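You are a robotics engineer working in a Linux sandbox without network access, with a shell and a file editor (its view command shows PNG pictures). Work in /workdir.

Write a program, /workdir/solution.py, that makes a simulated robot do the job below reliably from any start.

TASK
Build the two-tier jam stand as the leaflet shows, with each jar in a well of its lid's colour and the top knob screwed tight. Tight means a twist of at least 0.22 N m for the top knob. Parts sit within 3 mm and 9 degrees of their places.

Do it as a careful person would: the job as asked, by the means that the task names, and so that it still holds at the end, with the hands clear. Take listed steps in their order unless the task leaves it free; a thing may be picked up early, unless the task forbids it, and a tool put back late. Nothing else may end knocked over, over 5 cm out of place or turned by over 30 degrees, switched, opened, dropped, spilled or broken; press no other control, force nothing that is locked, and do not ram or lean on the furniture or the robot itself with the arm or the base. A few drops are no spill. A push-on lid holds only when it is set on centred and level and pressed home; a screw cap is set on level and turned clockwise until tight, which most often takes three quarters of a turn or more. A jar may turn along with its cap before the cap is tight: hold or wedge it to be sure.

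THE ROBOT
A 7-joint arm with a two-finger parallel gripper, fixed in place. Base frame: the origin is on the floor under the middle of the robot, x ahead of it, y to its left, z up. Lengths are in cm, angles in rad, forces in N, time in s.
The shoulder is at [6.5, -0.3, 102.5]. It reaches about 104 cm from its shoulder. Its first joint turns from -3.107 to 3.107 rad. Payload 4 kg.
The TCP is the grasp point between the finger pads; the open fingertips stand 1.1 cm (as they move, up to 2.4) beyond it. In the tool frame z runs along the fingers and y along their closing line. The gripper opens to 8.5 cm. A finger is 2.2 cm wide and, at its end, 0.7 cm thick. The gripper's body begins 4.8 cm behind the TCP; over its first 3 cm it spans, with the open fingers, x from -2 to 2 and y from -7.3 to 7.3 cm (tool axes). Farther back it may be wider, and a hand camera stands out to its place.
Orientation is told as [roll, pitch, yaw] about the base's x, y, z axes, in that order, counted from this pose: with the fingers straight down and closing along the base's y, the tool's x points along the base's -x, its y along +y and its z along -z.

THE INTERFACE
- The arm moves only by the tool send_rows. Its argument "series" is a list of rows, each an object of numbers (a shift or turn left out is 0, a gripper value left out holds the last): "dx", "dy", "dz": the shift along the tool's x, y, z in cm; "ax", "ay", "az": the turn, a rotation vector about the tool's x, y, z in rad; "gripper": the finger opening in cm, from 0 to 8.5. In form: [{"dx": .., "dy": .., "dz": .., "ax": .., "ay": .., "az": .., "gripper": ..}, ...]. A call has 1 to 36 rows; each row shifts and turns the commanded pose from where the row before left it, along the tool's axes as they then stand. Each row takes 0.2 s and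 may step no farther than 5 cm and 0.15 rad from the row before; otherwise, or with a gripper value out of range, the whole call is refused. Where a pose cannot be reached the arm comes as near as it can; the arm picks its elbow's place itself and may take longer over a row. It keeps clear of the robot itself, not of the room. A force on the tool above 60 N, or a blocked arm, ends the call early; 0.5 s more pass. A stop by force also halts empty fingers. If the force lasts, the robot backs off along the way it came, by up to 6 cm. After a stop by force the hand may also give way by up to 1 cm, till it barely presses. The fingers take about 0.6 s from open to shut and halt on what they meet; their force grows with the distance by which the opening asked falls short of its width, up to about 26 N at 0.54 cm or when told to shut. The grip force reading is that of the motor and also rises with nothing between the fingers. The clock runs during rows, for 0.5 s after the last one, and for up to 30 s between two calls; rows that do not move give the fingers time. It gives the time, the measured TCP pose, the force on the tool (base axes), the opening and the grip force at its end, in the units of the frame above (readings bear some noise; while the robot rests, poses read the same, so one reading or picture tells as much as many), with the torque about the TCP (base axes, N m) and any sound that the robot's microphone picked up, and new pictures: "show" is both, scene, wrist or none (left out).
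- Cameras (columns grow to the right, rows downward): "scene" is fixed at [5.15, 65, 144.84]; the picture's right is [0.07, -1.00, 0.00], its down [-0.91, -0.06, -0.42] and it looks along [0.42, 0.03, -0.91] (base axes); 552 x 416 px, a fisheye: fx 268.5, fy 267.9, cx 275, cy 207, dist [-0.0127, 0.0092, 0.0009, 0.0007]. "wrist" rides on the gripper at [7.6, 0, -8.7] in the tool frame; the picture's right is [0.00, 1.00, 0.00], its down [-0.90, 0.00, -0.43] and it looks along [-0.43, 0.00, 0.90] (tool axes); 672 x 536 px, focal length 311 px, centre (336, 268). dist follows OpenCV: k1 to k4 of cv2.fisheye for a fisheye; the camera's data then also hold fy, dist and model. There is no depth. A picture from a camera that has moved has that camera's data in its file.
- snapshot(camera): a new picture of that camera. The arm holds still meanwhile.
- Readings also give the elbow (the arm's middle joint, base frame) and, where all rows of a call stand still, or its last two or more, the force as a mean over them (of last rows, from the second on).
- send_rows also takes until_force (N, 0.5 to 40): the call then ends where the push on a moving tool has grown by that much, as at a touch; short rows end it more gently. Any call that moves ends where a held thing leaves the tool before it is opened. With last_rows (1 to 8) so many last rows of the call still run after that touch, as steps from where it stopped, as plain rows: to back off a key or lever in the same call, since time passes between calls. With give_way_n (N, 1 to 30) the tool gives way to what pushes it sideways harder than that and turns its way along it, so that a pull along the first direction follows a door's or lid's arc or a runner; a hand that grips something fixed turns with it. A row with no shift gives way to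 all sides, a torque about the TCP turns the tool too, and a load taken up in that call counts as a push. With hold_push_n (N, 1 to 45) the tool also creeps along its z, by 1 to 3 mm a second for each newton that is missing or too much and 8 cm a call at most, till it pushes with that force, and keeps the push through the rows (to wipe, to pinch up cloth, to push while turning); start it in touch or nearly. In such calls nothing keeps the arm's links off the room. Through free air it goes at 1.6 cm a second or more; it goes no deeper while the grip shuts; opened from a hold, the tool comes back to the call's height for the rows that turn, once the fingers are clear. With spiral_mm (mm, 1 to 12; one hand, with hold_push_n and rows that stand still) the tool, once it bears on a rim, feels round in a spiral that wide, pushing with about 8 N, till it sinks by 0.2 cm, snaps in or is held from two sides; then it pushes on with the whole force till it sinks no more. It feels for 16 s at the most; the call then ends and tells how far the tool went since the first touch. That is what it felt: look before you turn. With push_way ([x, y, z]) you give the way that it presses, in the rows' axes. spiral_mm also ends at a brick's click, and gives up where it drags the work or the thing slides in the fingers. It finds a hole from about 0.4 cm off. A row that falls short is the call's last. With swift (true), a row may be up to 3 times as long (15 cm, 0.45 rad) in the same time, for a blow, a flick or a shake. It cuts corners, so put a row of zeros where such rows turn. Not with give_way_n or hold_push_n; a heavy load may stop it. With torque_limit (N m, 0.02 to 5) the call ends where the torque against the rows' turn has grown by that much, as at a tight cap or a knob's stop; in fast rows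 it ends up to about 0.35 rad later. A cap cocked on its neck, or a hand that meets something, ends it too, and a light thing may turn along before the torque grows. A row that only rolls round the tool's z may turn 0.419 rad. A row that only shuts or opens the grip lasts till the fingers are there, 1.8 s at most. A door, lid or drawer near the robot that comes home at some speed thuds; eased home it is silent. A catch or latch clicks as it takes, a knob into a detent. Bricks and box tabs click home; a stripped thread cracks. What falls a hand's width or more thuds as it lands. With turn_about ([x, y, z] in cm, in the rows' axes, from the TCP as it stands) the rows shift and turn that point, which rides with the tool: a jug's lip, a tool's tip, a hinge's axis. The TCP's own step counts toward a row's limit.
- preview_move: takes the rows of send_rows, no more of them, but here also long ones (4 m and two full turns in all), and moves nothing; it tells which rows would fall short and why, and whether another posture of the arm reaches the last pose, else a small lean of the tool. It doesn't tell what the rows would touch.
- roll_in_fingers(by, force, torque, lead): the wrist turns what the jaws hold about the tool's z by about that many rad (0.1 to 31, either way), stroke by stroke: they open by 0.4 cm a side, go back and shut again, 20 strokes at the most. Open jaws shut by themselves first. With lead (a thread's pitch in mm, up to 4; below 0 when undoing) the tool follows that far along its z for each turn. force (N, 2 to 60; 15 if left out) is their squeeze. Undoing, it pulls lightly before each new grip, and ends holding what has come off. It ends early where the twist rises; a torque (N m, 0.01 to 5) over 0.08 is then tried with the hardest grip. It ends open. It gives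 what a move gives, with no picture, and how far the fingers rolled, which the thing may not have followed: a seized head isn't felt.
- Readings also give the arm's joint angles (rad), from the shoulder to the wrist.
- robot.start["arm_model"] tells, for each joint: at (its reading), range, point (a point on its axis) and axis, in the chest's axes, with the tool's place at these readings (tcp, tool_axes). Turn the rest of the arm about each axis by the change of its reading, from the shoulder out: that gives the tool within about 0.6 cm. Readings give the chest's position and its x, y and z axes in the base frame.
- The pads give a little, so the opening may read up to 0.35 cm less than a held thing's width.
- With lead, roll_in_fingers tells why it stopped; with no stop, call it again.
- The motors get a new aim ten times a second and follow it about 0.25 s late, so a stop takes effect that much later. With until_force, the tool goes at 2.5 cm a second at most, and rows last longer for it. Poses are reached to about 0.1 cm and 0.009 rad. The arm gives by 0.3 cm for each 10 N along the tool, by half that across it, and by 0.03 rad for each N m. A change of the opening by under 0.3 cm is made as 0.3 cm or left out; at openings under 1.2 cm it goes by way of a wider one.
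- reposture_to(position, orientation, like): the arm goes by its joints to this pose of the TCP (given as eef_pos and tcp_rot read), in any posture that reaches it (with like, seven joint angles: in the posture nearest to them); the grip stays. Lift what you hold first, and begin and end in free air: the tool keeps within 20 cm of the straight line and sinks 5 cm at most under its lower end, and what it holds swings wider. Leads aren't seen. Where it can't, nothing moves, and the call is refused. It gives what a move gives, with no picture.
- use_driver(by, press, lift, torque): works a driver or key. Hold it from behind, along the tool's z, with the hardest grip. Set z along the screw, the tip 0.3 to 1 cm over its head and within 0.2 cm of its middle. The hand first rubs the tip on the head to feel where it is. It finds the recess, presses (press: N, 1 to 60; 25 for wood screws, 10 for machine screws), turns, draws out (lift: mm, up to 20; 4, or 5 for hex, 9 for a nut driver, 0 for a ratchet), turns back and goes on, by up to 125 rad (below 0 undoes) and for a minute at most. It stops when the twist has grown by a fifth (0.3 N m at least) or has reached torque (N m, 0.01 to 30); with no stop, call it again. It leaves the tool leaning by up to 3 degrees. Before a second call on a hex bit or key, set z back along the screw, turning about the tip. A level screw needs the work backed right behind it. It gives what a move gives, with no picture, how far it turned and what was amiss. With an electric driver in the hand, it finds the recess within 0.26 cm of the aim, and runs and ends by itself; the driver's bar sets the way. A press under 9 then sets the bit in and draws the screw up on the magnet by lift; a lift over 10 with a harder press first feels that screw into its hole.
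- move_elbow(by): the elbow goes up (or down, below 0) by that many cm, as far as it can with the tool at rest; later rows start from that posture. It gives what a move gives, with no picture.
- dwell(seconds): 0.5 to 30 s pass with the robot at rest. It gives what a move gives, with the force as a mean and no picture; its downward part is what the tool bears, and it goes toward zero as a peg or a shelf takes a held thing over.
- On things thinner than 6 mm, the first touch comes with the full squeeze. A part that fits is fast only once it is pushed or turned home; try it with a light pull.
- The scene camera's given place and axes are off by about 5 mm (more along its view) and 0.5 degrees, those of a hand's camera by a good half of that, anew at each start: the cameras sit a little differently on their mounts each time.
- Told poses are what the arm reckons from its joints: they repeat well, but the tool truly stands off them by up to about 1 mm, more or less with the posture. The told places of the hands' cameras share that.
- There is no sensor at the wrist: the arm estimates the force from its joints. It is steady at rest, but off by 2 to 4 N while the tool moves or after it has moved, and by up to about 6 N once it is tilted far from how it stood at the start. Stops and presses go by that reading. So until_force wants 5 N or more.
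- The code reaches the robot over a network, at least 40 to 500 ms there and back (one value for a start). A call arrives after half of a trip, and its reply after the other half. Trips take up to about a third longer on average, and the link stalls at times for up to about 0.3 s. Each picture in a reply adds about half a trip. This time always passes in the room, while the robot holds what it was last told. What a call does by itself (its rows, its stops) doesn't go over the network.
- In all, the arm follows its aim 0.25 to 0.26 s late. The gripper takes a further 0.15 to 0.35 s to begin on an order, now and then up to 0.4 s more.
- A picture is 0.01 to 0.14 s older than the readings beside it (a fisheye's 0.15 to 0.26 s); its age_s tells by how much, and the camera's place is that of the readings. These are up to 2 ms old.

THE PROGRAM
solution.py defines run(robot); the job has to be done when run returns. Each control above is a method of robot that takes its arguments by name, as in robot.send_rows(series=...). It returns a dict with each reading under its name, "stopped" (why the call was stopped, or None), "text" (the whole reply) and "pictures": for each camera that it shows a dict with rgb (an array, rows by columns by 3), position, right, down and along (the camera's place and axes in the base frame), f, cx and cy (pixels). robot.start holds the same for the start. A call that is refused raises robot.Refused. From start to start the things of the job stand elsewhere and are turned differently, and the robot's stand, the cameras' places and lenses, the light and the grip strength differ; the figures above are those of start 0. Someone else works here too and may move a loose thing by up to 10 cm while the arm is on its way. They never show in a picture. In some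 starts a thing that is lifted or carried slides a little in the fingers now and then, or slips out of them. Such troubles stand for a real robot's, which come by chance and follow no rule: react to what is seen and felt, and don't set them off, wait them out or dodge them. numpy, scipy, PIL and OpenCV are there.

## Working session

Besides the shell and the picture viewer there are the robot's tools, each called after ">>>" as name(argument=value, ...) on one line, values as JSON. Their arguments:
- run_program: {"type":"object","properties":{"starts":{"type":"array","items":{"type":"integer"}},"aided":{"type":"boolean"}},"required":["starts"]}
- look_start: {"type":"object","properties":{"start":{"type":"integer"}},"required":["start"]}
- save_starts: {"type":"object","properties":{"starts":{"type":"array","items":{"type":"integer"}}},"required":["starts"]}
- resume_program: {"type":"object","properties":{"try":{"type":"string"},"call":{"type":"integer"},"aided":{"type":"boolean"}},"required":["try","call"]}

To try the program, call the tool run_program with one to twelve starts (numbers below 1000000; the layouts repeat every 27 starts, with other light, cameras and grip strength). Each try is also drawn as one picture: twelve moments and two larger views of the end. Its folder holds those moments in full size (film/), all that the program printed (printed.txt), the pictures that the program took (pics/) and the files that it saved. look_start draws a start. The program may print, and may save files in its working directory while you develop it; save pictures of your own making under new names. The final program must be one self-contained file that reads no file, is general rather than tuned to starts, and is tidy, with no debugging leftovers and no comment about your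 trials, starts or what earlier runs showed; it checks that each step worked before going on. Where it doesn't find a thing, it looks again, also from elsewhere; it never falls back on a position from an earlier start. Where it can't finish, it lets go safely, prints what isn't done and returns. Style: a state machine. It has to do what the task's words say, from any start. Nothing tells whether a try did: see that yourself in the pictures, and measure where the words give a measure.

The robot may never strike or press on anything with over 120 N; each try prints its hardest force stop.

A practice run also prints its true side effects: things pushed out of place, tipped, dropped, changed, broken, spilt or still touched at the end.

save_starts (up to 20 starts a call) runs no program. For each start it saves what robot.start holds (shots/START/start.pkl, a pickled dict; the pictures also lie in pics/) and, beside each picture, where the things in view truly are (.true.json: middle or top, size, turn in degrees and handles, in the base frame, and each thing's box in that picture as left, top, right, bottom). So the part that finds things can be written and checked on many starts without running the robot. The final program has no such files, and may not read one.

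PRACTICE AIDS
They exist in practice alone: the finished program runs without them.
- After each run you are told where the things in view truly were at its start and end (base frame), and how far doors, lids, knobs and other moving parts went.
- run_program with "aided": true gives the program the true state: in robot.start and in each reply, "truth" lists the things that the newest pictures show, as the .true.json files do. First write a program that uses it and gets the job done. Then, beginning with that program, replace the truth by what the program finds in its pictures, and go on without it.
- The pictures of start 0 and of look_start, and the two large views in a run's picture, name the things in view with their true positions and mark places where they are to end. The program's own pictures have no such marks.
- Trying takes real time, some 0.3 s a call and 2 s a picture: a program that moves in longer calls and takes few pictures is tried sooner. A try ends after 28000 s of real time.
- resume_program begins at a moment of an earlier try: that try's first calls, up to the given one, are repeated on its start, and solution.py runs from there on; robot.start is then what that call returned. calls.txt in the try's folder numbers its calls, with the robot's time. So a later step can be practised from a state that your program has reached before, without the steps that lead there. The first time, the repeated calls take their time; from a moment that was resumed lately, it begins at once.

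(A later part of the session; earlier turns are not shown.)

>>> run_program(starts=[76,63,31,39], aided=true)

```text
start 76: the program ran to its end; ended at 2705 s after 851 calls; force stops 0; side effects: none; picture: runs/032_start76/film.png
truly, at the start (base frame, cm): jam stand foot middle [45.0, 42.1, 84.3], turned 41.0 degrees; large tier middle [26.2, 68.3, 75.4], turned -21.0 degrees; small tier middle [68.8, 36.6, 75.4], turned 43.0 degrees; strawberry jam jar middle [70.1, 11.2, 76.1], turned -179.0 degrees; marmalade jar middle [48.6, 14.7, 76.1], turned -100.0 degrees; strawberry jam jar middle [54.1, 32.5, 76.1], turned -173.0 degrees; marmalade jar middle [43.5, 21.5, 76.1], turned -43.0 degrees; strawberry jam jar middle [60.1, 53.5, 76.1], turned 161.0 degrees; marmalade jar middle [55.7, 21.6, 76.1], turned 57.0 degrees; strawberry jam jar middle [62.0, 8.0, 76.1], turned -40.0 degrees; marmalade jar middle [80.0, 5.5, 76.1], turned -4.0 degrees; grape jelly jar middle [28.9, 36.1, 76.1], turned 114.0 degrees; grape jelly jar middle [76.9, 18.9, 76.1], turned 108.0 degrees; grape jelly jar middle [65.0, 1.2, 76.1], turned 14.0 degrees; grape jelly jar middle [59.0, 14.5, 76.1], turned -24.0 degrees; short black sleeve middle [38.5, 52.9, 75.0], turned -138.0 degrees
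truly, at the end (base frame, cm): jam stand foot middle [45.0, 42.1, 84.3], turned 41.0 degrees; large tier middle [45.1, 42.1, 79.4], turned 42.0 degrees; small tier middle [45.0, 42.1, 87.4], turned 132.0 degrees; strawberry jam jar middle [38.6, 36.4, 80.8], turned -111.0 degrees; marmalade jar middle [53.7, 41.5, 80.8], turned -66.0 degrees; strawberry jam jar middle [39.2, 48.6, 80.8], turned -166.0 degrees; marmalade jar middle [45.5, 50.8, 80.8], turned 11.0 degrees; strawberry jam jar middle [51.6, 47.8, 80.8], turned -122.0 degrees; marmalade jar middle [36.4, 42.6, 80.8], turned -76.0 degrees; strawberry jam jar middle [50.7, 35.6, 80.8], turned 21.0 degrees; marmalade jar middle [44.6, 33.5, 80.8], turned 32.0 degrees; grape jelly jar middle [48.7, 45.3, 88.8], turned 104.0 degrees; grape jelly jar middle [48.3, 38.3, 88.8], turned 167.0 degrees; grape jelly jar middle [41.3, 38.8, 88.8], turned 60.0 degrees; grape jelly jar middle [41.7, 45.7, 88.8], turned 42.0 degrees; green sleeve middle [36.6, 48.5, 75.7], turned 103.0 degrees
The red jar has slipped out of the fingers.
The orange jar has slipped out of the fingers.
GRASP: stopped in row 7: the held thing left the tool; the commanded pose is now the measured one
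The orange jar has slipped out of the fingers.
The brass sleeve has slipped out of the fingers.
The purple jar has slipped out of the fingers.
The green sleeve has slipped out of the fingers.
Not done: not on the stand: 1 x green sleeve, 1 x washer, 1 x top knob; the knob is not tight
end {'study': 1, 'grasp': 26, 'lower': 21, 'recover': 6, 'search': 11, 'inspect': 2}

start 63: the program ran to its end; ended at 2841 s after 911 calls; force stops 0; side effects: none; picture: runs/032_start63/film.png
truly, at the start (base frame, cm): jam stand foot middle [40.0, 43.2, 84.3], turned 149.0 degrees; large tier middle [23.1, 64.7, 75.4], turned -81.0 degrees; small tier middle [78.2, 36.3, 75.4], turned 66.0 degrees; strawberry jam jar middle [62.2, 26.1, 76.1], turned -131.0 degrees; marmalade jar middle [58.1, 9.5, 76.1], turned -2.0 degrees; strawberry jam jar middle [55.8, 51.4, 76.1], turned 138.0 degrees; marmalade jar middle [46.5, 9.9, 76.1], turned -89.0 degrees; strawberry jam jar middle [69.3, 2.3, 76.1], turned -172.0 degrees; marmalade jar middle [57.5, 34.5, 76.1], turned 33.0 degrees; strawberry jam jar middle [70.6, 12.2, 76.1], turned -127.0 degrees; marmalade jar middle [63.8, 15.3, 76.1], turned 140.0 degrees; grape jelly jar middle [49.7, 17.4, 76.1], turned 6.0 degrees; grape jelly jar middle [36.5, 27.6, 76.1], turned -124.0 degrees; grape jelly jar middle [61.5, 45.4, 76.1], turned -90.0 degrees; grape jelly jar middle [44.4, 26.7, 76.1], turned 133.0 degrees; short black sleeve middle [13.2, 42.3, 75.0], turned -115.0 degrees
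truly, at the end (base frame, cm): large tier middle [40.0, 43.2, 79.4], turned -31.0 degrees; small tier middle [40.0, 43.2, 87.4], turned 148.0 degrees; strawberry jam jar middle [47.4, 38.6, 80.8], turned -99.0 degrees; marmalade jar middle [31.6, 41.2, 80.8], turned 46.0 degrees; strawberry jam jar middle [44.6, 50.6, 80.8], turned 3.0 degrees; marmalade jar middle [38.0, 51.7, 80.8], turned -75.0 degrees; strawberry jam jar middle [35.5, 35.9, 80.8], turned -156.0 degrees; marmalade jar middle [48.5, 45.2, 80.8], turned 148.0 degrees; strawberry jam jar middle [32.6, 47.7, 80.8], turned -63.0 degrees; marmalade jar middle [42.0, 34.8, 80.8], turned 169.0 degrees; grape jelly jar middle [37.4, 38.9, 88.8], turned 36.0 degrees; grape jelly jar middle [42.5, 47.4, 88.8], turned -143.0 degrees; grape jelly jar middle [35.8, 45.8, 88.8], turned -103.0 degrees; grape jelly jar middle [44.2, 40.6, 88.8], turned -169.0 degrees; green sleeve middle [40.1, 43.2, 90.5], turned 51.0 degrees; thick washer middle [40.2, 43.2, 92.6], turned -172.0 degrees
The red jar has slipped out of the fingers.
The orange jar has slipped out of the fingers.
CARRY: stopped in row 7: the held thing left the tool; the commanded pose is now the measured one
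The red jar has slipped out of the fingers.
The brass sleeve has slipped out of the fingers.
The purple jar has slipped out of the fingers.
The green sleeve has slipped out of the fingers.
The washer has slipped out of the fingers.
The top knob has slipped out of the fingers.
The stand is built, with each jar in its well and the knob tight.
end {'search': 9, 'study': 1, 'grasp': 35, 'lower': 27, 'recover': 8, 'inspect': 3, 'tighten': 12}

start 31: the program ran to its end; ended at 1694 s after 531 calls; force stops 0; side effects: none; picture: runs/032_start31/film.png
truly, at the start (base frame, cm): jam stand foot middle [46.1, 53.1, 84.3], turned -130.0 degrees; large tier middle [22.9, 68.2, 75.4], turned -57.0 degrees; small tier middle [64.0, 35.4, 75.4], turned -39.0 degrees; strawberry jam jar middle [59.5, 1.2, 76.1], turned -7.0 degrees; marmalade jar middle [70.8, 18.1, 76.1], turned 174.0 degrees; strawberry jam jar middle [39.1, 42.5, 76.1], turned -47.0 degrees; marmalade jar middle [49.2, 26.8, 76.1], turned 65.0 degrees; strawberry jam jar middle [52.6, 42.6, 76.1], turned 49.0 degrees; marmalade jar middle [41.2, 20.6, 76.1], turned -115.0 degrees; strawberry jam jar middle [54.9, 20.0, 76.1], turned -13.0 degrees; marmalade jar middle [80.2, 18.3, 76.1], turned -130.0 degrees; grape jelly jar middle [34.3, 37.4, 76.1], turned -57.0 degrees; grape jelly jar middle [57.9, 9.4, 76.1], turned -47.0 degrees; grape jelly jar middle [42.1, 30.0, 76.1], turned 164.0 degrees; grape jelly jar middle [74.7, 26.1, 76.1], turned -98.0 degrees; short black sleeve middle [11.1, 53.7, 75.0], turned 3.0 degrees
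truly, at the end (base frame, cm): jam stand foot middle [40.3, 52.0, 84.3], turned -123.0 degrees; large tier middle [40.3, 52.0, 79.4], turned -34.0 degrees; small tier middle [64.0, 35.4, 75.4], turned -39.0 degrees; strawberry jam jar middle [35.5, 44.9, 80.8], turned 19.0 degrees; marmalade jar middle [31.9, 50.3, 80.8], turned -140.0 degrees; strawberry jam jar middle [45.2, 59.2, 80.8], turned -30.0 degrees; marmalade jar middle [38.6, 60.5, 80.8], turned -145.0 degrees; strawberry jam jar middle [33.0, 56.8, 80.8], turned -28.0 degrees; marmalade jar middle [48.8, 53.7, 80.8], turned -79.0 degrees; strawberry jam jar middle [47.6, 47.2, 80.8], turned 44.0 degrees; marmalade jar middle [42.1, 43.6, 80.8], turned -110.0 degrees; grape jelly jar middle [34.3, 37.4, 76.1], turned -57.0 degrees; grape jelly jar middle [57.9, 9.4, 76.1], turned -47.0 degrees; grape jelly jar middle [42.1, 30.0, 76.1], turned 164.0 degrees; grape jelly jar middle [74.7, 26.1, 76.1], turned -98.0 degrees; long brass sleeve middle [51.3, 59.6, 75.2], turned -141.0 degrees
The red jar has slipped out of the fingers.
The orange jar has slipped out of the fingers.
The brass sleeve has slipped out of the fingers.
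Not done: not on the stand: 4 x purple jar, 1 x small tier, 1 x brass sleeve, 1 x green sleeve, 1 x washer, 1 x top knob; the knob is not tight
end {'study': 2, 'grasp': 17, 'lower': 14, 'recover': 3, 'search': 8, 'inspect': 1}

start 39: the program ran to its end; ended at 1250 s after 332 calls; force stops 0; side effects: none; picture: runs/032_start39/film.png
truly, at the start (base frame, cm): jam stand foot middle [64.8, 27.6, 84.3], turned -96.0 degrees; large tier middle [62.2, 55.5, 75.4], turned -94.0 degrees; small tier middle [62.4, -1.2, 75.4], turned -83.0 degrees; strawberry jam jar middle [35.5, -14.5, 76.1], turned 134.0 degrees; marmalade jar middle [69.9, -20.4, 76.1], turned -62.0 degrees; strawberry jam jar middle [50.7, 33.7, 76.1], turned -5.0 degrees; marmalade jar middle [50.0, 17.3, 76.1], turned -178.0 degrees; strawberry jam jar middle [66.5, 13.0, 76.1], turned -8.0 degrees; marmalade jar middle [59.4, -16.9, 76.1], turned -111.0 degrees; strawberry jam jar middle [45.2, -30.7, 76.1], turned -141.0 degrees; marmalade jar middle [38.1, 16.6, 76.1], turned 112.0 degrees; grape jelly jar middle [36.5, 7.8, 76.1], turned 161.0 degrees; grape jelly jar middle [49.8, 7.4, 76.1], turned 77.0 degrees; grape jelly jar middle [50.8, -0.9, 76.1], turned -91.0 degrees; grape jelly jar middle [44.9, -7.2, 76.1], turned -106.0 degrees; short black sleeve middle [46.3, 66.3, 75.0], turned -94.0 degrees
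truly, at the end (base frame, cm): jam stand foot middle [59.3, 30.7, 84.3], turned -75.0 degrees; large tier middle [62.2, 55.5, 75.4], turned -94.0 degrees; small tier middle [62.4, -1.2, 75.4], turned -83.0 degrees; strawberry jam jar middle [35.5, -14.5, 76.1], turned 134.0 degrees; marmalade jar middle [69.9, -20.4, 76.1], turned -62.0 degrees; strawberry jam jar middle [44.0, 46.0, 76.1], turned 9.0 degrees; marmalade jar middle [50.0, 17.3, 76.1], turned -178.0 degrees; strawberry jam jar middle [66.5, 13.0, 76.1], turned -8.0 degrees; marmalade jar middle [59.4, -16.9, 76.1], turned -111.0 degrees; strawberry jam jar middle [45.2, -30.7, 76.1], turned -141.0 degrees; marmalade jar middle [38.1, 16.6, 76.1], turned 112.0 degrees; grape jelly jar middle [36.5, 7.8, 76.1], turned 161.0 degrees; grape jelly jar middle [49.8, 7.4, 76.1], turned 77.0 degrees; grape jelly jar middle [50.8, -0.9, 76.1], turned -91.0 degrees; grape jelly jar middle [44.9, -7.2, 76.1], turned -106.0 degrees; long brass sleeve middle [58.0, 12.0, 76.6], turned -86.0 degrees
CARRY: stopped in row 15: the held thing left the tool; the commanded pose is now the measured one
The black sleeve has slipped out of the fingers.
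Not done: not on the stand: 4 x red jar, 4 x orange jar, 4 x purple jar, 1 x large tier, 1 x small tier, 1 x black sleeve, 1 x brass sleeve, 1 x green sleeve, 1 x washer, 1 x top knob; the knob is not tight
end {'study': 2, 'grasp': 4, 'lower': 3, 'recover': 1, 'search': 6}
```

```bash
cd /workdir && cp -r runs/032_* keep/; grep -n -A60 "JOB black sleeve" runs/032_start39/log.txt | cut -c1-220 | head -70; grep -c . runs/032_start39/log.txt; grep ODD runs/032_start39/log.txt | cut -c1-150 | head
```

```text
96:  JOB black sleeve   from[46.3, 66.3, 74.0] lean 0.0>0.0 score 0.81 to[59.3, 30.7, 76.0] grip h0.80 t0.93 cpu 1.0
97-APPROACH #93 t260.1 pose[54.0, 33.52, 96.5, -0.49, 0.93] q[1.3, 0.7, 0.4, 1.5, -2.3, -1.0, 1.2]
98-  pic 29
99-    stand None foot sup 0.00 cov 0.00 err[-0.01, 0.0, 0.0] tilt 0/0.0 dyaw 2.0
100-  pic 30
101-    stand None foot sup 0.00 cov 0.00 err[-0.01, 0.0, 0.0] tilt 0/0.0 dyaw 2.0
102-    thing err[0.04, -0.05, 0.0] tilt 0/0.0 score 0.78
103-GRASP #99 t281.3 pose[46.43, 65.1, 83.29, 1.81, 0.93] q[0.4, 1.3, -0.9, 1.1, -0.1, 0.5, 1.4]
104-    width 2.48
105-    gripped err[-0.01, -0.04, -0.01] tilt 1/0.1 20.1
106-CARRY #104 t291.9 pose[46.6, 65.21, 77.65, 1.81, 0.93] q[0.4, 1.4, -0.9, 1.1, -0.1, 0.5, 1.4]
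107-    #105 send_rows t295.9 pos[48.25, 53.53, 82.23] F[0.0, -0.5, -1.6] M[0.16, -0.07, -0.14] w0.0 q[0.1, 1.2, -0.9, 1.6, -0.1, 0.2, 1.4] stopped in row 15: the held thing left the tool; the commanded pose is now the m
108-    truth of load err[-5.61, -1.67, 4.69] tilt 90/0.4 load at [48.2, 54.5, 79.6]
109-RECOVER #105 t295.9 pose[48.25, 53.53, 82.23, 1.64, 0.93] q[0.1, 1.2, -0.9, 1.6, -0.1, 0.2, 1.4]
110-SEARCH #108 t302.0 pose[48.22, 53.5, 106.02, 1.64, 0.93] q[0.1, 0.8, -1.0, 1.4, -0.2, 0.6, 1.1]
111-  pic 31 ODD [('black sleeve', [53.8, 56.2, 75.9], 90)]
112-    stand True foot sup 0.84 cov 0.60 err[-0.01, 0.0, 0.0] tilt 0/0.0 dyaw 2.0
113-  pic 32 ODD [('black sleeve', [53.8, 56.2, 75.9], 90)]
114-    stand None foot sup 0.32 cov 0.07 err[-0.01, 0.0, 0.0] tilt 0/0.0 dyaw 2.0
115-  pic 33 ODD [('black sleeve', [53.8, 56.2, 75.9], 90)]
116-    stand True foot sup 0.69 cov 1.00 err[-0.01, 0.0, 0.0] tilt 0/0.0 dyaw 2.0
117-  pic 34
118-    stand True foot sup 0.82 cov 0.35 err[-0.01, 0.0, 0.0] tilt 0/0.0 dyaw 2.0
119-  pic 35
120-    stand True foot sup 0.86 cov 0.60 err[-0.01, 0.0, 0.0] tilt 0/0.0 dyaw 2.0
121-  pic 36
122-    stand True foot sup 0.90 cov 0.28 err[-0.01, 0.0, 0.0] tilt 0/0.0 dyaw 2.0
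123-  pic 37
124-  pic 38
125-    missing {} FALLEN []
126-CHOOSE #128 t386.0 pose[52.69, -2.23, 87.01, 1.09, 0.75] q[-0.6, 0.7, -0.1, 1.9, -1.0, 0.9, 2.4]
127:  JOB black sleeve   from[59.2, 10.2, 74.0] lean 0.0>0.0 score 0.35 to[59.3, 30.7, 76.0] grip h-1.33 t0.93 cpu 1.1
128-APPROACH #128 t386.0 pose[52.69, -2.23, 87.01, 1.09, 0.75] q[-0.6, 0.7, -0.1, 1.9, -1.0, 0.9, 2.4]
129-  pic 39
130-    stand None foot sup 0.00 cov 0.00 err[-0.01, 0.0, 0.0] tilt 0/0.0 dyaw 2.0
131-    thing n/a score 0.21
132-CHOOSE #132 t404.9 pose[58.7, 11.13, 106.0, -1.12, 0.93] q[1.2, 0.8, 1.0, 1.4, 0.3, 1.2, -1.6]
133-SEARCH #132 t404.9 pose[58.7, 11.13, 106.0, -1.12, 0.93] q[1.2, 0.8, 1.0, 1.4, 0.3, 1.2, -1.6]
134-  pic 40
135-    stand True foot sup 0.86 cov 0.29 err[-0.01, 0.0, 0.0] tilt 0/0.0 dyaw 2.0
136-  pic 41
137-    stand True foot sup 0.83 cov 0.61 err[-0.01, 0.0, 0.0] tilt 0/0.0 dyaw 2.0
138-  pic 42
139-    stand True foot sup 0.86 cov 0.61 err[-0.01, 0.0, 0.0] tilt 0/0.0 dyaw 2.0
140-  pic 43
141-    stand None foot sup 0.00 cov 0.00 err[-0.01, 0.0, 0.0] tilt 0/0.0 dyaw 2.0
142-  pic 44
143-    stand None foot sup 0.00 cov 0.00 err[-0.01, 0.0, 0.0] tilt 0/0.0 dyaw 2.0
144-  pic 45
145-    stand None foot sup 0.00 cov 0.00 err[-0.01, 0.0, 0.0] tilt 0/0.0 dyaw 2.0
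146-  pic 46
147-    stand None foot sup 0.00 cov 0.00 err[-0.01, 0.0, 0.0] tilt 0/0.0 dyaw 2.0
148-  pic 47
149-    stand None foot sup 0.00 cov 0.00 err[-0.01, 0.0, 0.0] tilt 0/0.0 dyaw 2.0
150-  pic 48
151-  pic 49
152-    missing {} FALLEN []
153-CHOOSE #164 t542.8 pose[52.84, -1.98, 86.98, 1.09, 0.75] q[-0.6, 0.7, -0.1, 1.9, -1.0, 0.9, 2.4]
154:  JOB black sleeve   from[59.3, 10.4, 74.0] lean 0.0>0.0 score 0.36 to[59.3, 30.7, 76.0] grip h-1.33 t0.93 cpu 1.0
155-APPROACH #164 t542.8 pose[52.84, -1.98, 86.98, 1.09, 0.75] q[-0.6, 0.7, -0.1, 1.9, -1.0, 0.9, 2.4]
156-  pic 50
157-    stand None foot sup 0.00 cov 0.00 err[-0.01, 0.0, 0.0] tilt 0/0.0 dyaw 2.0
158-  pic 51
159-    stand None foot sup 0.00 cov 0.00 err[-0.01, 0.0, 0.0] tilt 0/0.0 dyaw 2.0
160-    thing n/a score 0.00
161-CHOOSE #170 t568.0 pose[59.3, 12.46, 83.29, -1.1, 0.93] q[1.2, 1.1, 0.9, 1.5, 0.2, 0.9, -1.9]
162-SEARCH #170 t568.0 pose[59.3, 12.46, 83.29, -1.1, 0.93] q[1.2, 1.1, 0.9, 1.5, 0.2, 0.9, -1.9]
163-  pic 52
164-    stand True foot sup 0.84 cov 0.61 err[-0.01, 0.0, 0.0] tilt 0/0.0 dyaw 2.0
165-  pic 53
287
  pic 31 ODD [('black sleeve', [53.8, 56.2, 75.9], 90)]
  pic 32 ODD [('black sleeve', [53.8, 56.2, 75.9], 90)]
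  pic 33 ODD [('black sleeve', [53.8, 56.2, 75.9], 90)]
  pic 58 ODD [('black sleeve', [53.8, 56.2, 75.9], 90)]
  pic 60 ODD [('black sleeve', [53.8, 56.2, 75.9], 90)]
  pic 61 ODD [('black sleeve', [53.8, 56.2, 75.9], 90)]
  pic 62 ODD [('black sleeve', [53.8, 56.2, 75.9], 90)]
  pic 63 ODD [('black sleeve', [53.8, 56.2, 75.9], 90)]
  pic 64 ODD [('black sleeve', [53.8, 56.2, 75.9], 90)]
  pic 65 ODD [('black sleeve', [53.8, 56.2, 75.9], 90)]
```

```bash
cd /workdir && for s in 76 63 31; do echo == $s; grep -E "ASIDE|INJECTED|FALLEN \[\(" runs/032_start$s/log.txt | cut -c1-190; done
```

```text
== 76
  JOB red jar ASIDE  from[54.1, 32.5, 74.0] lean 0.0>0.0 score 0.84 to[22.0, 50.0, 74.0] grip h0.00 t0.30 cpu 0.7
    INJECTED rim: the held thing left the tool [52.9, 32.3, 81.9]
    missing {} FALLEN [('red jar', [53.5, 29.2, 76.1], 90, 0.68)]
  JOB red jar ASIDE  from[52.4, 30.9, 76.1] lean 1.6>0.0 score 0.68 to[28.0, 58.0, 74.0] grip h-1.52 t-0.52 cpu 0.6
    INJECTED rim: the held thing left the tool [36.6, 51.4, 81.4]
    missing {} FALLEN [('orange jar', [35.2, 53.1, 76.1], 90, 0.69)]
  JOB orange jar ASIDE  from[36.6, 51.6, 76.1] lean 1.6>0.0 score 0.69 to[18.0, 58.0, 74.0] grip h1.25 t-0.52 cpu 0.8
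    missing {} FALLEN [('orange jar', [36.2, 52.7, 76.1], 90, 0.68)]
  JOB orange jar ASIDE  from[37.7, 51.3, 76.1] lean 1.6>0.0 score 0.68 to[18.0, 58.0, 74.0] grip h1.31 t-0.52 cpu 0.9
    INJECTED rim: the held thing left the tool [32.6, 45.6, 80.7]
    missing {} FALLEN [('brass sleeve', [33.7, 49.0, 75.2], 90, 0.67)]
  JOB brass sleeve ASIDE ENDWISE from[32.8, 46.6, 75.2] lean 1.6>1.6 score 0.67 to[26.4, 53.0, 75.2] grip h-1.41 t0.30 cpu 0.9
  JOB brass sleeve ASIDE  from[26.4, 53.1, 75.2] lean 1.6>0.0 score 0.89 to[24.0, 52.0, 74.0] grip h-0.88 t1.05 cpu 0.7
    INJECTED rim: the held thing left the tool [31.5, 44.6, 81.9]
    INJECTED rim: the held thing left the tool [35.3, 49.3, 81.5]
== 63
    missing {} FALLEN [('washer', [51.0, 65.6, 75.6], 90, 0.39)]
    INJECTED rim: the held thing left the tool [52.4, 40.8, 81.9]
    missing {} FALLEN [('red jar', [57.9, 40.0, 76.1], 90, 0.69)]
  JOB red jar ASIDE ENDWISE from[55.9, 40.5, 76.1] lean 1.6>1.6 score 0.69 to[23.9, 56.9, 76.1] grip h0.64 t0.30 cpu 0.9
  JOB red jar ASIDE  from[23.9, 56.9, 76.1] lean 1.6>0.0 score 0.71 to[22.0, 56.0, 74.0] grip h-0.86 t1.05 cpu 0.7
  JOB red jar ASIDE  from[24.0, 56.9, 76.1] lean 1.6>1.6 score 0.52 to[23.9, 56.9, 76.1] grip h-0.79 t0.30 cpu 0.8
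  JOB red jar ASIDE  from[23.9, 56.7, 76.1] lean 1.6>0.0 score 0.66 to[22.0, 56.0, 74.0] grip h-0.87 t1.05 cpu 0.6
    INJECTED rim: the held thing left the tool [47.9, 33.4, 81.2]
    missing {} FALLEN [('orange jar', [49.2, 32.8, 76.1], 90, 0.7)]
  JOB orange jar ASIDE  from[47.7, 34.2, 76.1] lean 1.6>0.0 score 0.70 to[22.0, 56.0, 74.0] grip h-1.38 t-0.52 cpu 1.7
    INJECTED rim: the held thing left the tool [47.9, 32.8, 81.5]
    missing {} FALLEN [('brass sleeve', [50.1, 35.8, 75.2], 90, 0.51)]
  JOB brass sleeve ASIDE CRAMPEDENDWISE from[48.1, 34.1, 75.2] lean 1.6>1.6 score 0.51 to[54.6, 28.5, 75.2] grip h1.62 t0.60 cpu 1.1
  JOB brass sleeve ASIDE  from[54.7, 28.5, 75.2] lean 1.6>0.0 score 0.84 to[54.0, 26.0, 74.0] grip h-2.27 t-0.52 cpu 0.5
    INJECTED rim: the held thing left the tool [26.7, 46.7, 81.2]
    INJECTED rim: the held thing left the tool [47.9, 32.9, 81.8]
    INJECTED rim: the held thing left the tool [50.1, 34.3, 80.8]
    INJECTED rim: the held thing left the tool [28.8, 50.4, 81.3]
    missing {} FALLEN [('top knob', [23.8, 61.2, 75.6], 90, 0.48)]
  JOB top knob ASIDE  from[22.6, 62.5, 75.6] lean 1.6>1.6 score 0.48 to[23.6, 56.8, 75.6] grip h1.01 t0.15 cpu 1.1
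  JOB top knob ASIDE  from[23.7, 56.8, 75.6] lean 1.6>0.0 score 0.48 to[22.0, 56.0, 74.0] grip h-0.89 t1.05 cpu 0.8
== 31
  JOB red jar ASIDE  from[39.1, 42.5, 74.0] lean 0.0>0.0 score 0.79 to[48.0, 36.0, 74.0] grip h0.00 t0.30 cpu 0.5
  JOB foot ASIDE  from[46.0, 53.1, 74.0] lean 0.0>0.0 score 0.50 to[40.0, 51.6, 74.0] grip h-0.03 t0.93 cpu 1.0
    INJECTED rim: the held thing left the tool [46.7, 41.3, 81.1]
    missing {} FALLEN [('red jar', [48.6, 38.2, 76.1], 90, 0.42)]
  JOB red jar ASIDE  from[47.9, 40.2, 76.1] lean 1.6>1.6 score 0.42 to[19.8, 57.0, 76.1] grip h1.19 t0.00 cpu 0.7
  JOB red jar ASIDE  from[19.8, 57.3, 76.1] lean 1.6>0.0 score 0.65 to[18.0, 56.0, 74.0] grip h2.28 t-0.52 cpu 0.5
    INJECTED rim: the held thing left the tool [53.7, 48.9, 81.5]
    INJECTED rim: the held thing left the tool [53.0, 54.2, 82.0]
    missing {} FALLEN [('brass sleeve', [51.3, 59.6, 75.2], 90, 0.53)]
    missing {} FALLEN [('brass sleeve', [51.3, 59.5, 75.2], 90, 0.61)]
    missing {} FALLEN [('brass sleeve', [51.3, 59.6, 75.2], 90, 0.56)]
    missing {} FALLEN [('brass sleeve', [51.4, 59.6, 75.2], 90, 0.5)]
    missing {} FALLEN [('brass sleeve', [51.4, 59.6, 75.2], 90, 0.49)]
    missing {} FALLEN [('brass sleeve', [51.3, 59.5, 75.2], 90, 0.61)]
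```

```bash
cd /workdir && ./build.sh >/dev/null; python dev/snap.py 032_start39 31r 32r 61r 63r; cat src/c_vision.py | sed -n '/^def detect/,$p' | head -5; grep -n "^def \|^class \|    def " src/c_vision.py
```

```text
def detect(view, wanted, finder=standing_at, base=None):
    """The wanted kinds of parts in a picture, on the table or else on a wide part that is their base."""
    level = base.origin[2] + (PLATE + RING) / 2 if base else TABLE
    seeds = Chart(view, level + 2.5).seeds(wanted, base) if wanted else []
    return rated(view, [thing for point, kind in seeds for thing in finder(view, kind, view.project(point), level)])
5:def sample(image, uv):
14:def blur(image, sigma):
18:class Mount:
21:    def __init__(self):
25:    def learn_cast(self, views):
34:class View:
37:    def __init__(self, reply, mount):
54:    def update(self):
71:    def grey_pixels(self, image):
75:    def project(self, points):
79:    def on_level(self, uv, z):
85:    def scale(self, point):
89:    def unblocked(self, points, own=None):
94:    def shows(self, points, own=None):
97:    def colours(self, points, own=None):
101:    def coverage(self, thing):
106:    def trace(self, thing):
114:    def match(self, thing, shifts, most=1000):
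128:    def support(self, thing):
131:    def slide(self, thing, reach):
142:    def across(self, places, normals):
147:    def measure(self, thing, reach):
169:def at_rest(thing):
175:def propped(_):
180:def in_fingers(view, slid):
186:def on_post(_):
191:def adjust(sightings, freedom=at_rest, mount=None, reaches=(3, 2, 2, 1.5)):
227:def shift_to_match(views, thing, offsets):
229:    def support(origin):
236:def turn_to_post(views, foot):
253:def tints(colour):
258:    def near(middle, width):
270:def ring_colours(view, thing, radii, heights, count=16):
275:def surroundings(view, thing):
284:def right_way_up(view, jar):
295:def turn_to_label(view, thing):
304:def likeness(view, thing):
347:def paint(view, tier, turns):
357:def turn_to_paint(view, thing):
364:def locate(view, thing, reach):
372:class Chart:
376:    def __init__(self, view, z):
387:    def mean(self, image, sigma):
390:    def blobs(self, image, r, floor, most, where=True):
397:    def seeds(self, wanted, base):
413:def standing_at(view, kind, uv, level):
426:def propped_at(view, kind, uv):
442:def fallen_at(view, kind, uv, level):
457:def rated(view, things):
465:def detect(view, wanted, finder=standing_at, base=None):
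472:def best_apart(things):
```

View /workdir/pics/a.png

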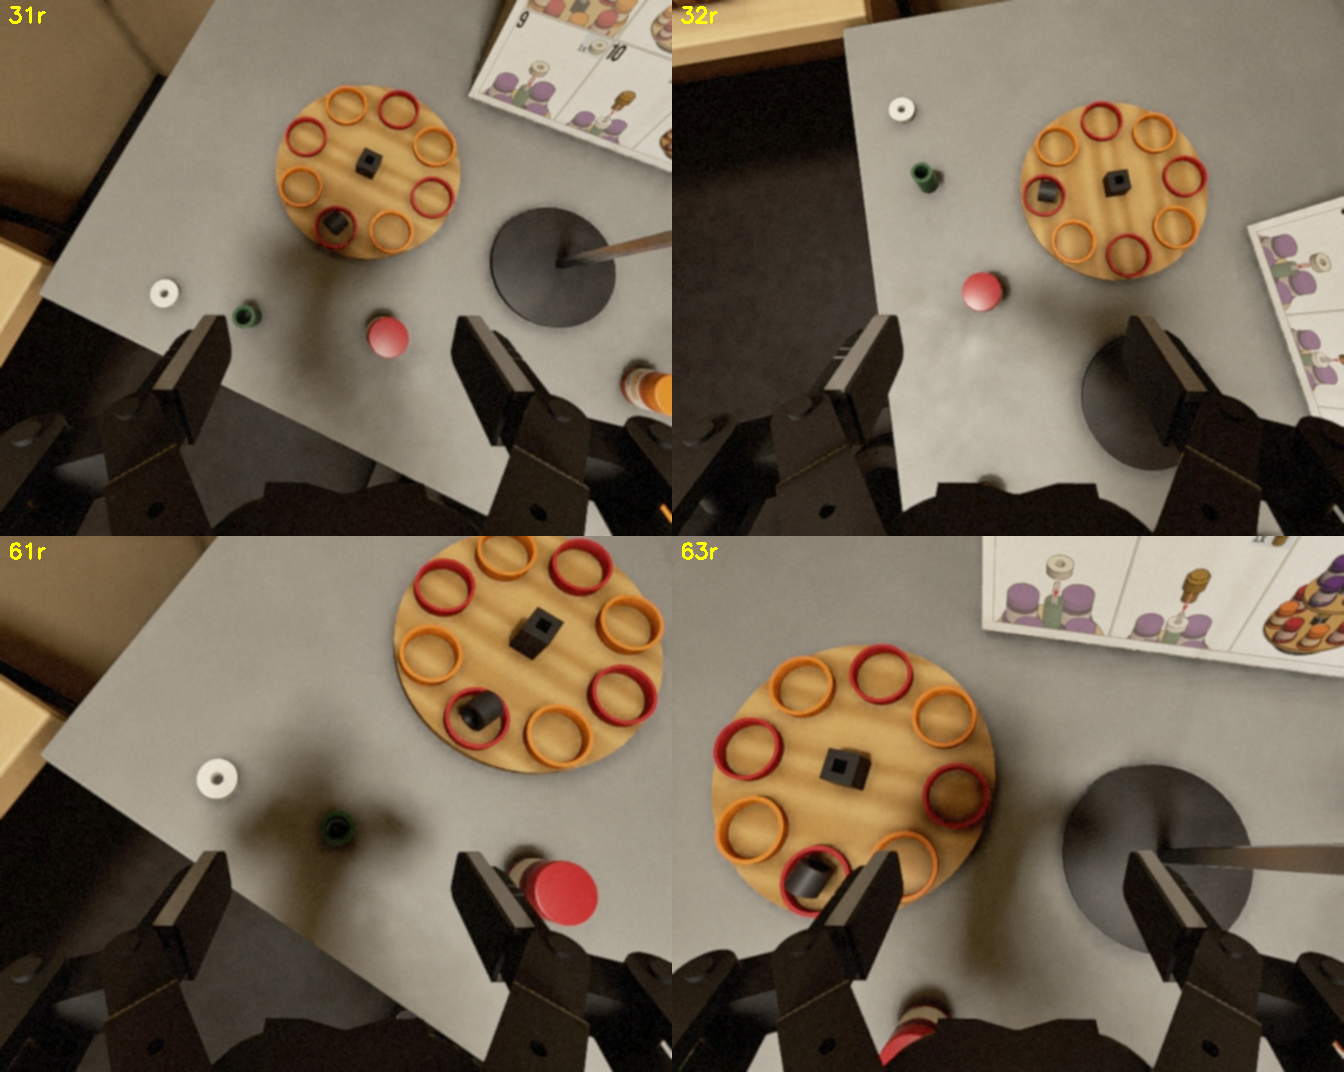

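```bash
cd /workdir && sed -n '85,140p;253,478p' src/c_vision.py
```

```text
    def scale(self, point):
        """Pixels for each cm at this point."""
        return self.focal / max((point - self.eye) @ self.axes[2], 1.0)

    def unblocked(self, points, own=None):
        """Which of these points no blocker hides; own is the thing that they lie on."""
        solids = solids_of(thing for thing in self.blockers if thing is not own)
        return passes(points, self.eye, solids + [0, 0, 0.1, 0, -0.05])

    def shows(self, points, own=None):
        return (sample(self.clear, self.project(points)) > 0.99) & self.unblocked(points, own)

    def colours(self, points, own=None):
        """The colours of those points that are in view."""
        return sample(self.colour, self.project(points))[self.shows(points, own)]

    def coverage(self, thing):
        """The share of a thing's outline that is in view."""
        points, _, weights = thing.edges(self.eye)
        return float(weights @ self.shows(points, thing) / weights.sum())

    def trace(self, thing):
        """A thing's edges in this picture: points, pixels, pixel normals, weights, and their full sum."""
        points, tangents, weights = thing.edges(self.eye)
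        uv = self.project(points)
        step = self.project(points + 0.01 * tangents) - uv
        normals = step[:, ::-1] * [1, -1] / np.maximum(np.linalg.norm(step, axis=1, keepdims=True), 1e-9)
        return points, uv, normals, weights * self.unblocked(points, thing), weights.sum()

    def match(self, thing, shifts, most=1000):
        """How well edges run along a thing's outline (-1 to 1), for each shift of it in pixels."""
        _, uv, normals, weights, whole = self.trace(thing)
        stride = np.count_nonzero(weights) // most + 1
        keep = np.flatnonzero(weights)[::stride]
        if not len(keep):
            return np.zeros(len(shifts))
        uv, (nx, ny), weights = uv[keep], normals[keep].T, weights[keep] * stride
        places = uv + shifts[:, None]
        seen = sample(self.clear, places) * weights
        agreement = (sample(self.grain, places) * np.stack([nx ** 2 - ny ** 2, 2 * nx * ny], 1)).sum(-1)
        least = 0.15 if thing in self.blockers else 0.5
        return (agreement * seen).sum(1) / np.maximum(seen.sum(1), least * whole)

    def support(self, thing):
        return float(self.match(thing, np.zeros((1, 2)))[0])

    def slide(self, thing, reach):
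        """Shifts a thing on its level, by up to reach, to where its outline matches best."""
        anchor = thing.middle if thing.lean > 0.3 else thing.point(UP * min(thing.height, 3.0))
        span = min(reach * self.scale(anchor), 100)
        steps = np.linspace(-span, span, 2 * int(span / 1.4) + 3)
        shifts = combinations(steps, steps)
        scores = self.match(thing, shifts, 130)
        best = int(np.argmax(scores))
        thing.origin = thing.origin + self.on_level(self.project(anchor) + shifts[best], anchor[2]) - anchor
        return float(scores[best])
def tints(colour):
    """How much (0 to 1) each white-balanced colour looks like each material."""
    hsv = cv2.cvtColor(np.asarray(colour, np.float32).reshape(-1, 1, 3), cv2.COLOR_RGB2HSV)
    hue, saturation, value = np.moveaxis(hsv.reshape(np.shape(colour)), -1, 0)

    def near(middle, width):
        return ramp(abs(wrap(hue - middle, 360)), width + 8, width)

    shadow = near(35, 20) * ramp(saturation + 0.6 * value, 0.85, 0.7)
    return {RED: near(0, 9) * ramp(saturation, 0.15, 0.4) * ramp(value, 0.15, 0.3),
            ORANGE: near(29, 12) * ramp(saturation, 0.2, 0.75) * ramp(value, 0.4, 0.8),
            PURPLE: near(285, 38) * ramp(saturation, 0.12, 0.35) * ramp(value, 0.06, 0.14),
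            "wood": near(35, 15) * ramp(saturation, 0.25, 0.4) * ramp(value, 0.2, 0.4),
            "table": np.maximum(ramp(saturation, 0.25, 0.15), shadow) * ramp(value, 0.14, 0.24)
            * ramp(value, 1.5, 1.35)}


def ring_colours(view, thing, radii, heights, count=16):
    """Colours on circles about a thing's axis, where they are in view."""
    return view.colours(thing.point(np.vstack([r * circle(count) + z * UP for r in radii for z in heights])), thing)


def surroundings(view, thing):
    """Colours just outside a thing's silhouette."""
    heights = -0.9 * thing.lying, FOOT_RIM if thing.kind == FOOT else thing.height + 0.9 * thing.lying
    ends = view.project(thing.point(np.outer(heights, UP)))
    rims = thing.point([(thing.radius + 0.9) * circle(20) + z * UP for z in heights])
    outward = (view.project(rims) - ends[:, None]) @ (ends[1] - ends[0]) * [[-1], [1]] >= 0
    return view.colours(rims[outward], thing)


def right_way_up(view, jar):
    """How much whiter (-1 to 1) a jar is at its label than at its neck; below 0, its ends are swapped."""
    eye = (view.eye - jar.origin) @ jar.axes
    points = jar.point(GLASS * unit(eye * [1, 1, 0]) + np.outer((2.85, 1.3), UP))
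    if apart(eye, (0, 0)) < GLASS or apart(*view.project(points)) < 3 or not view.shows(points, jar).all():
        return 0.0
    across = np.linspace(-0.6, 0.6, 7)[:, None] * unit(np.cross(jar.axes[:, 2], view.eye - jar.origin))
    neck, label = np.median(sample(view.colour, view.project(points[:, None] + across)).min(2), 1)
    return float((label - neck) / (label + neck + 0.1))


def turn_to_label(view, thing):
    """Swaps a jar's ends if the pictures so far show its label nearer to the lid."""
    if thing.kind in JARS:
        thing.poise += right_way_up(view, thing)
        if thing.poise < -0.25:
            thing.origin, thing.axes = thing.point(thing.height * UP), thing.axes * [-1, 1, -1]
            thing.poise = -thing.poise


def likeness(view, thing):
    """How well (0 to 1) the colours at a thing's place suit its kind."""
    kind, height = thing.kind, thing.height
    radii = {FOOT: (4, 6), LARGE: (3, 5), SMALL: (6.8,), KNOB: (0.4, 0.9, 1.4), WASHER: (0.9, 1.2)}
    radii = radii.get(kind, (0.8, 1.6) if kind in JARS else (1.05,))
    if thing.upright:
        top = ring_colours(view, thing, radii, [height if thing.radius < 5 else PLATE])
    else:
        top = ring_colours(view, thing, [0.55 * thing.radius], height * np.array([0.1, 0.5, 0.9]))
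    around = surroundings(view, thing)
    if len(top) < 8 * len(radii) or len(around) < 6:
        return 0.0
    on_grey = tints(around)["table"]
    ground = np.median(around[on_grey > 0.5] if (on_grey > 0.5).sum() > 2 else around, 0)
    if thing.aloft:
        on_grey, ground = np.ones(len(around)), view.wood if kind in (ORANGE, BRASS, KNOB) else np.ones(3)
    r, g, b = np.maximum(np.median(top, 0), 0.01) / np.maximum(ground, 0.02)
    light, blue, green = (r + g + b) / 3, b / r, g / max(r, b)
    bore = ring_colours(view, thing, [0.1 if kind == WASHER else 0.4], [height], 6)
    hollow = 1 - np.median(bore.mean(1)) / max(np.median(top.mean(1)), 0.02) if len(bore) else 0.0
    hollow = max(hollow, thing.lying)
    shiny = ramp(light, 1.1, 1.3) * ramp(blue, 0.98, 0.9)
    brassy = max(ramp(blue, 0.75, 0.5), shiny) * ramp(green, 1.15, 1.02) * ramp(g / r, 0.3, 0.42)
    if kind in JARS:
        fit = ramp(tints(top)[kind].mean(), 0.05, 0.45) * ramp(blue if kind == ORANGE else 0, 0.85, 0.7)
    elif kind in TIERS:
        painted = paint(view, thing, np.zeros(1))[0]
        fit = ramp(tints(top)["wood"].mean(), 0.1, 0.4) * ramp(painted, 0.1, 0.4)
    elif kind in (FOOT, BLACK):
        fit = ramp(light, 0.85, 0.65) * ramp(green, 1.35, 1.15) * ramp(blue, 0.5, 0.7) * ramp(blue, 2.2, 1.7)
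    elif kind == GREEN:
        fit = ramp(green, 1.1, 1.3)
    elif kind == WASHER:
        fit = ramp(light, 1.05, 1.2) * ramp(hollow, 0.1, 0.25) * ramp(blue, 0.55, 0.7)
    elif kind == BRASS:
        fit = brassy * ramp(hollow, 0.1, 0.4)
    else:
        fit = brassy
    if thing.lying:
        on_grey = on_grey * (abs(around - np.median(top, 0)).max(1) > 0.2 * around.max(1))
    return float(fit * ramp(on_grey.mean() - 0.2 * thing.lying, 0.15, 0.4))


def paint(view, tier, turns):
    """For each of these turns of a tier about its axis, how much of its red or purple rings shows that colour."""
    jar = wells(tier.kind)[0][1]
    rings = np.vstack([middle + (WELL + WELL_RING) / 2 * circle(12) + RING * UP
                       for middle, kind in wells(tier.kind) if kind == jar])
    points = tier.point(np.einsum("tij,pj->tpi", spin(2, turns), rings))
    seen = view.shows(points, tier)
    return (tints(sample(view.colour, view.project(points)))[jar] * seen).sum(1) / np.maximum(seen.sum(1), 12)


def turn_to_paint(view, thing):
    """Turns a tier so that its coloured rings lie where the picture shows them."""
    if thing.kind in TIERS:
        turns = np.arange(45) * np.pi / 90
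        thing.axes = thing.axes @ spin(2, turns[np.argmax(paint(view, thing, turns))])


def locate(view, thing, reach):
    """Moves a thing to where its outline fits a picture, within reach of its place, and gives the support."""
    if view.slide(thing, reach) < 0.2:
        return 0.0
    adjust([(thing, [view])], reaches=(3, 2, 1.5))
    return max(view.support(thing), 0.0)


class Chart:
    """A picture redrawn on a level plane, for finding blobs of known size."""
    CELL = 0.3

    def __init__(self, view, z):
        height = view.eye[2] - z
        ahead = view.on_level(view.centre, z) - view.eye
        middle = view.eye + ahead * min(1.0, 0.8 * height / max(np.hypot(*ahead[:2]), 1e-6))
        steps = np.arange(-1.3 * height - 4, 1.3 * height + 4, self.CELL)
        self.points = combinations(middle[0] + steps, middle[1] + steps, [z]).reshape(len(steps), -1, 3)
        uv = view.project(self.points)
        self.colour = sample(view.colour, uv)
        self.clear = sample(view.clear, uv)
        self.clear[self.clear > 0] *= view.unblocked(self.points[self.clear > 0])

    def mean(self, image, sigma):
        return blur(image * self.clear, sigma / self.CELL) / (blur(self.clear, sigma / self.CELL) + 1e-3)

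    def blobs(self, image, r, floor, most, where=True):
        """The places where image is higher in a disc of radius r than round it."""
        response = (self.mean(image, 0.5 * r) - self.mean(image, 1.1 * r)) * ((self.clear > 0.99) & where)
        size = 2 * int(r / self.CELL) + 1
        peaks = (response > floor) & (response >= cv2.dilate(response, np.ones((size, size), np.uint8)))
        return self.points[peaks][np.argsort(-response[peaks])[:most]]

    def seeds(self, wanted, base):
        """Places worth a closer look, each with a kind of part that might be there."""
        tint = tints(self.colour)
        red, _, blue = np.moveaxis(np.log(self.colour + 0.15), -1, 0)
        within = apart(self.points, base.origin) < base.radius + 1 if base else True
        on_ground = within if base else self.mean(tint["table"], 3.0) > 0.2
        on_wood = self.mean(tint["wood"], 3.0) > 0.35
        searches = [((kind,), tint[kind], 2.2, 0.1, 8, within) for kind in JARS]
        searches += [(SLEEVES + (KNOB,), -blue, 1.4, 0.08, 35, on_ground),
                     ((WASHER, KNOB, BRASS), red, 1.6, 0.025, 35, on_ground),
                     (TIERS, -self.colour[..., 0], 1.5, 0.06, 6, on_wood),
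                     ((FOOT,), -blue, 7.0, 0.1, 6)]
        return [(point, kind) for kinds, *search in searches if any(kind in wanted for kind in kinds)
                for point in self.blobs(*search) for kind in kinds if kind in wanted]


def standing_at(view, kind, uv, level):
    """The standing part of this kind that a blob in a picture may be, as a list."""
    blob_height = FOOT_RIM if kind == FOOT else SIZE[kind][1] * (0.8 if kind in JARS + (WASHER,) else 0.6)
    thing = Thing(kind, at_height(view.on_level(uv, level + blob_height), level))
    for reach in (1.2, 0.6) if kind in TIERS else (2.0 if kind == FOOT else 1.2,):
        turn_to_paint(view, thing)
        match = view.slide(thing, reach)
    if match < 0.25 or likeness(view, thing) < 0.1:
        return []
    adjust([(thing, [view])], reaches=(3, 2, 1.5))
    return [thing]


def propped_at(view, kind, uv):
    """The tiers, propped up on other parts, whose hub a blob in a picture may be."""
    (r, height), things = SIZE[kind], []
    rests = [(lean * axis, r * np.sin(lean)) for lean in (0.1, 0.2, 0.3, 0.42) for axis in circle(int(6 + 25 * lean))]
    for turn, rise in rests + [(np.zeros(3), SIZE[RED][1])]:
        hub, axes = view.on_level(uv, TABLE + rise + 0.8 * height), rot(turn)
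        things.append(Thing(kind, hub - 0.8 * height * axes[:, 2], axes))
        turn_to_paint(view, things[-1])
    things = [thing for thing in things if likeness(view, thing) > 0.1]
    things = sorted(things, key=lambda thing: -view.slide(thing, 1.0))[:3]
    for thing in things:
        turn_to_paint(view, thing)
        adjust([(thing, [view])], propped, reaches=(8, 6, 4, 3, 2, 1.5))
    return [thing for thing in things if thing.aloft and view.coverage(thing) > 0.7]


def fallen_at(view, kind, uv, level):
    """The lying, upturned or propped parts of this kind that a blob in a picture may be."""
    if kind in TIERS:
        return propped_at(view, kind, uv)
    spot, two_ended = at_height(view.on_level(uv, level + SIZE[kind][0]), level), kind in JARS + (KNOB,)
    things = [resting(kind, spot, np.pi / 2, k * np.pi / 12) for k in range(24 if two_ended else 12)]
    if kind == FOOT or view.scale(spot) < 5 or max(likeness(view, thing) for thing in things[:12:4]) < 0.1:
        return []
    things += [resting(kind, spot, np.pi)] * (kind == KNOB)
    things = sorted(things, key=lambda thing: -view.slide(thing, 2.0))[:4]
    for thing in things:
        adjust([(thing, [view])], reaches=(5, 3, 2, 1.5))
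    return [thing for thing in things if view.coverage(thing) > 0.85]


def rated(view, things):
    """Those of these things that a picture shows, each with its score."""
    for thing in things:
        thing.score = view.support(thing) * likeness(view, thing)
        turn_to_label(view, thing)
    return best_apart([thing for thing in things if thing.score > (0.3 if thing.upright else 0.4)])


def detect(view, wanted, finder=standing_at, base=None):
    """The wanted kinds of parts in a picture, on the table or else on a wide part that is their base."""
    level = base.origin[2] + (PLATE + RING) / 2 if base else TABLE
    seeds = Chart(view, level + 2.5).seeds(wanted, base) if wanted else []
    return rated(view, [thing for point, kind in seeds for thing in finder(view, kind, view.project(point), level)])


def best_apart(things):
    """Of things that claim the same place, keeps the best rated."""
    kept = []
    for thing in sorted(things, key=lambda t: -t.score * t.radius ** 0.25):
        if all(apart(thing.middle, k.middle) > thing.radius + k.radius - 0.8 for k in kept):
            kept.append(thing)
    return kept
```

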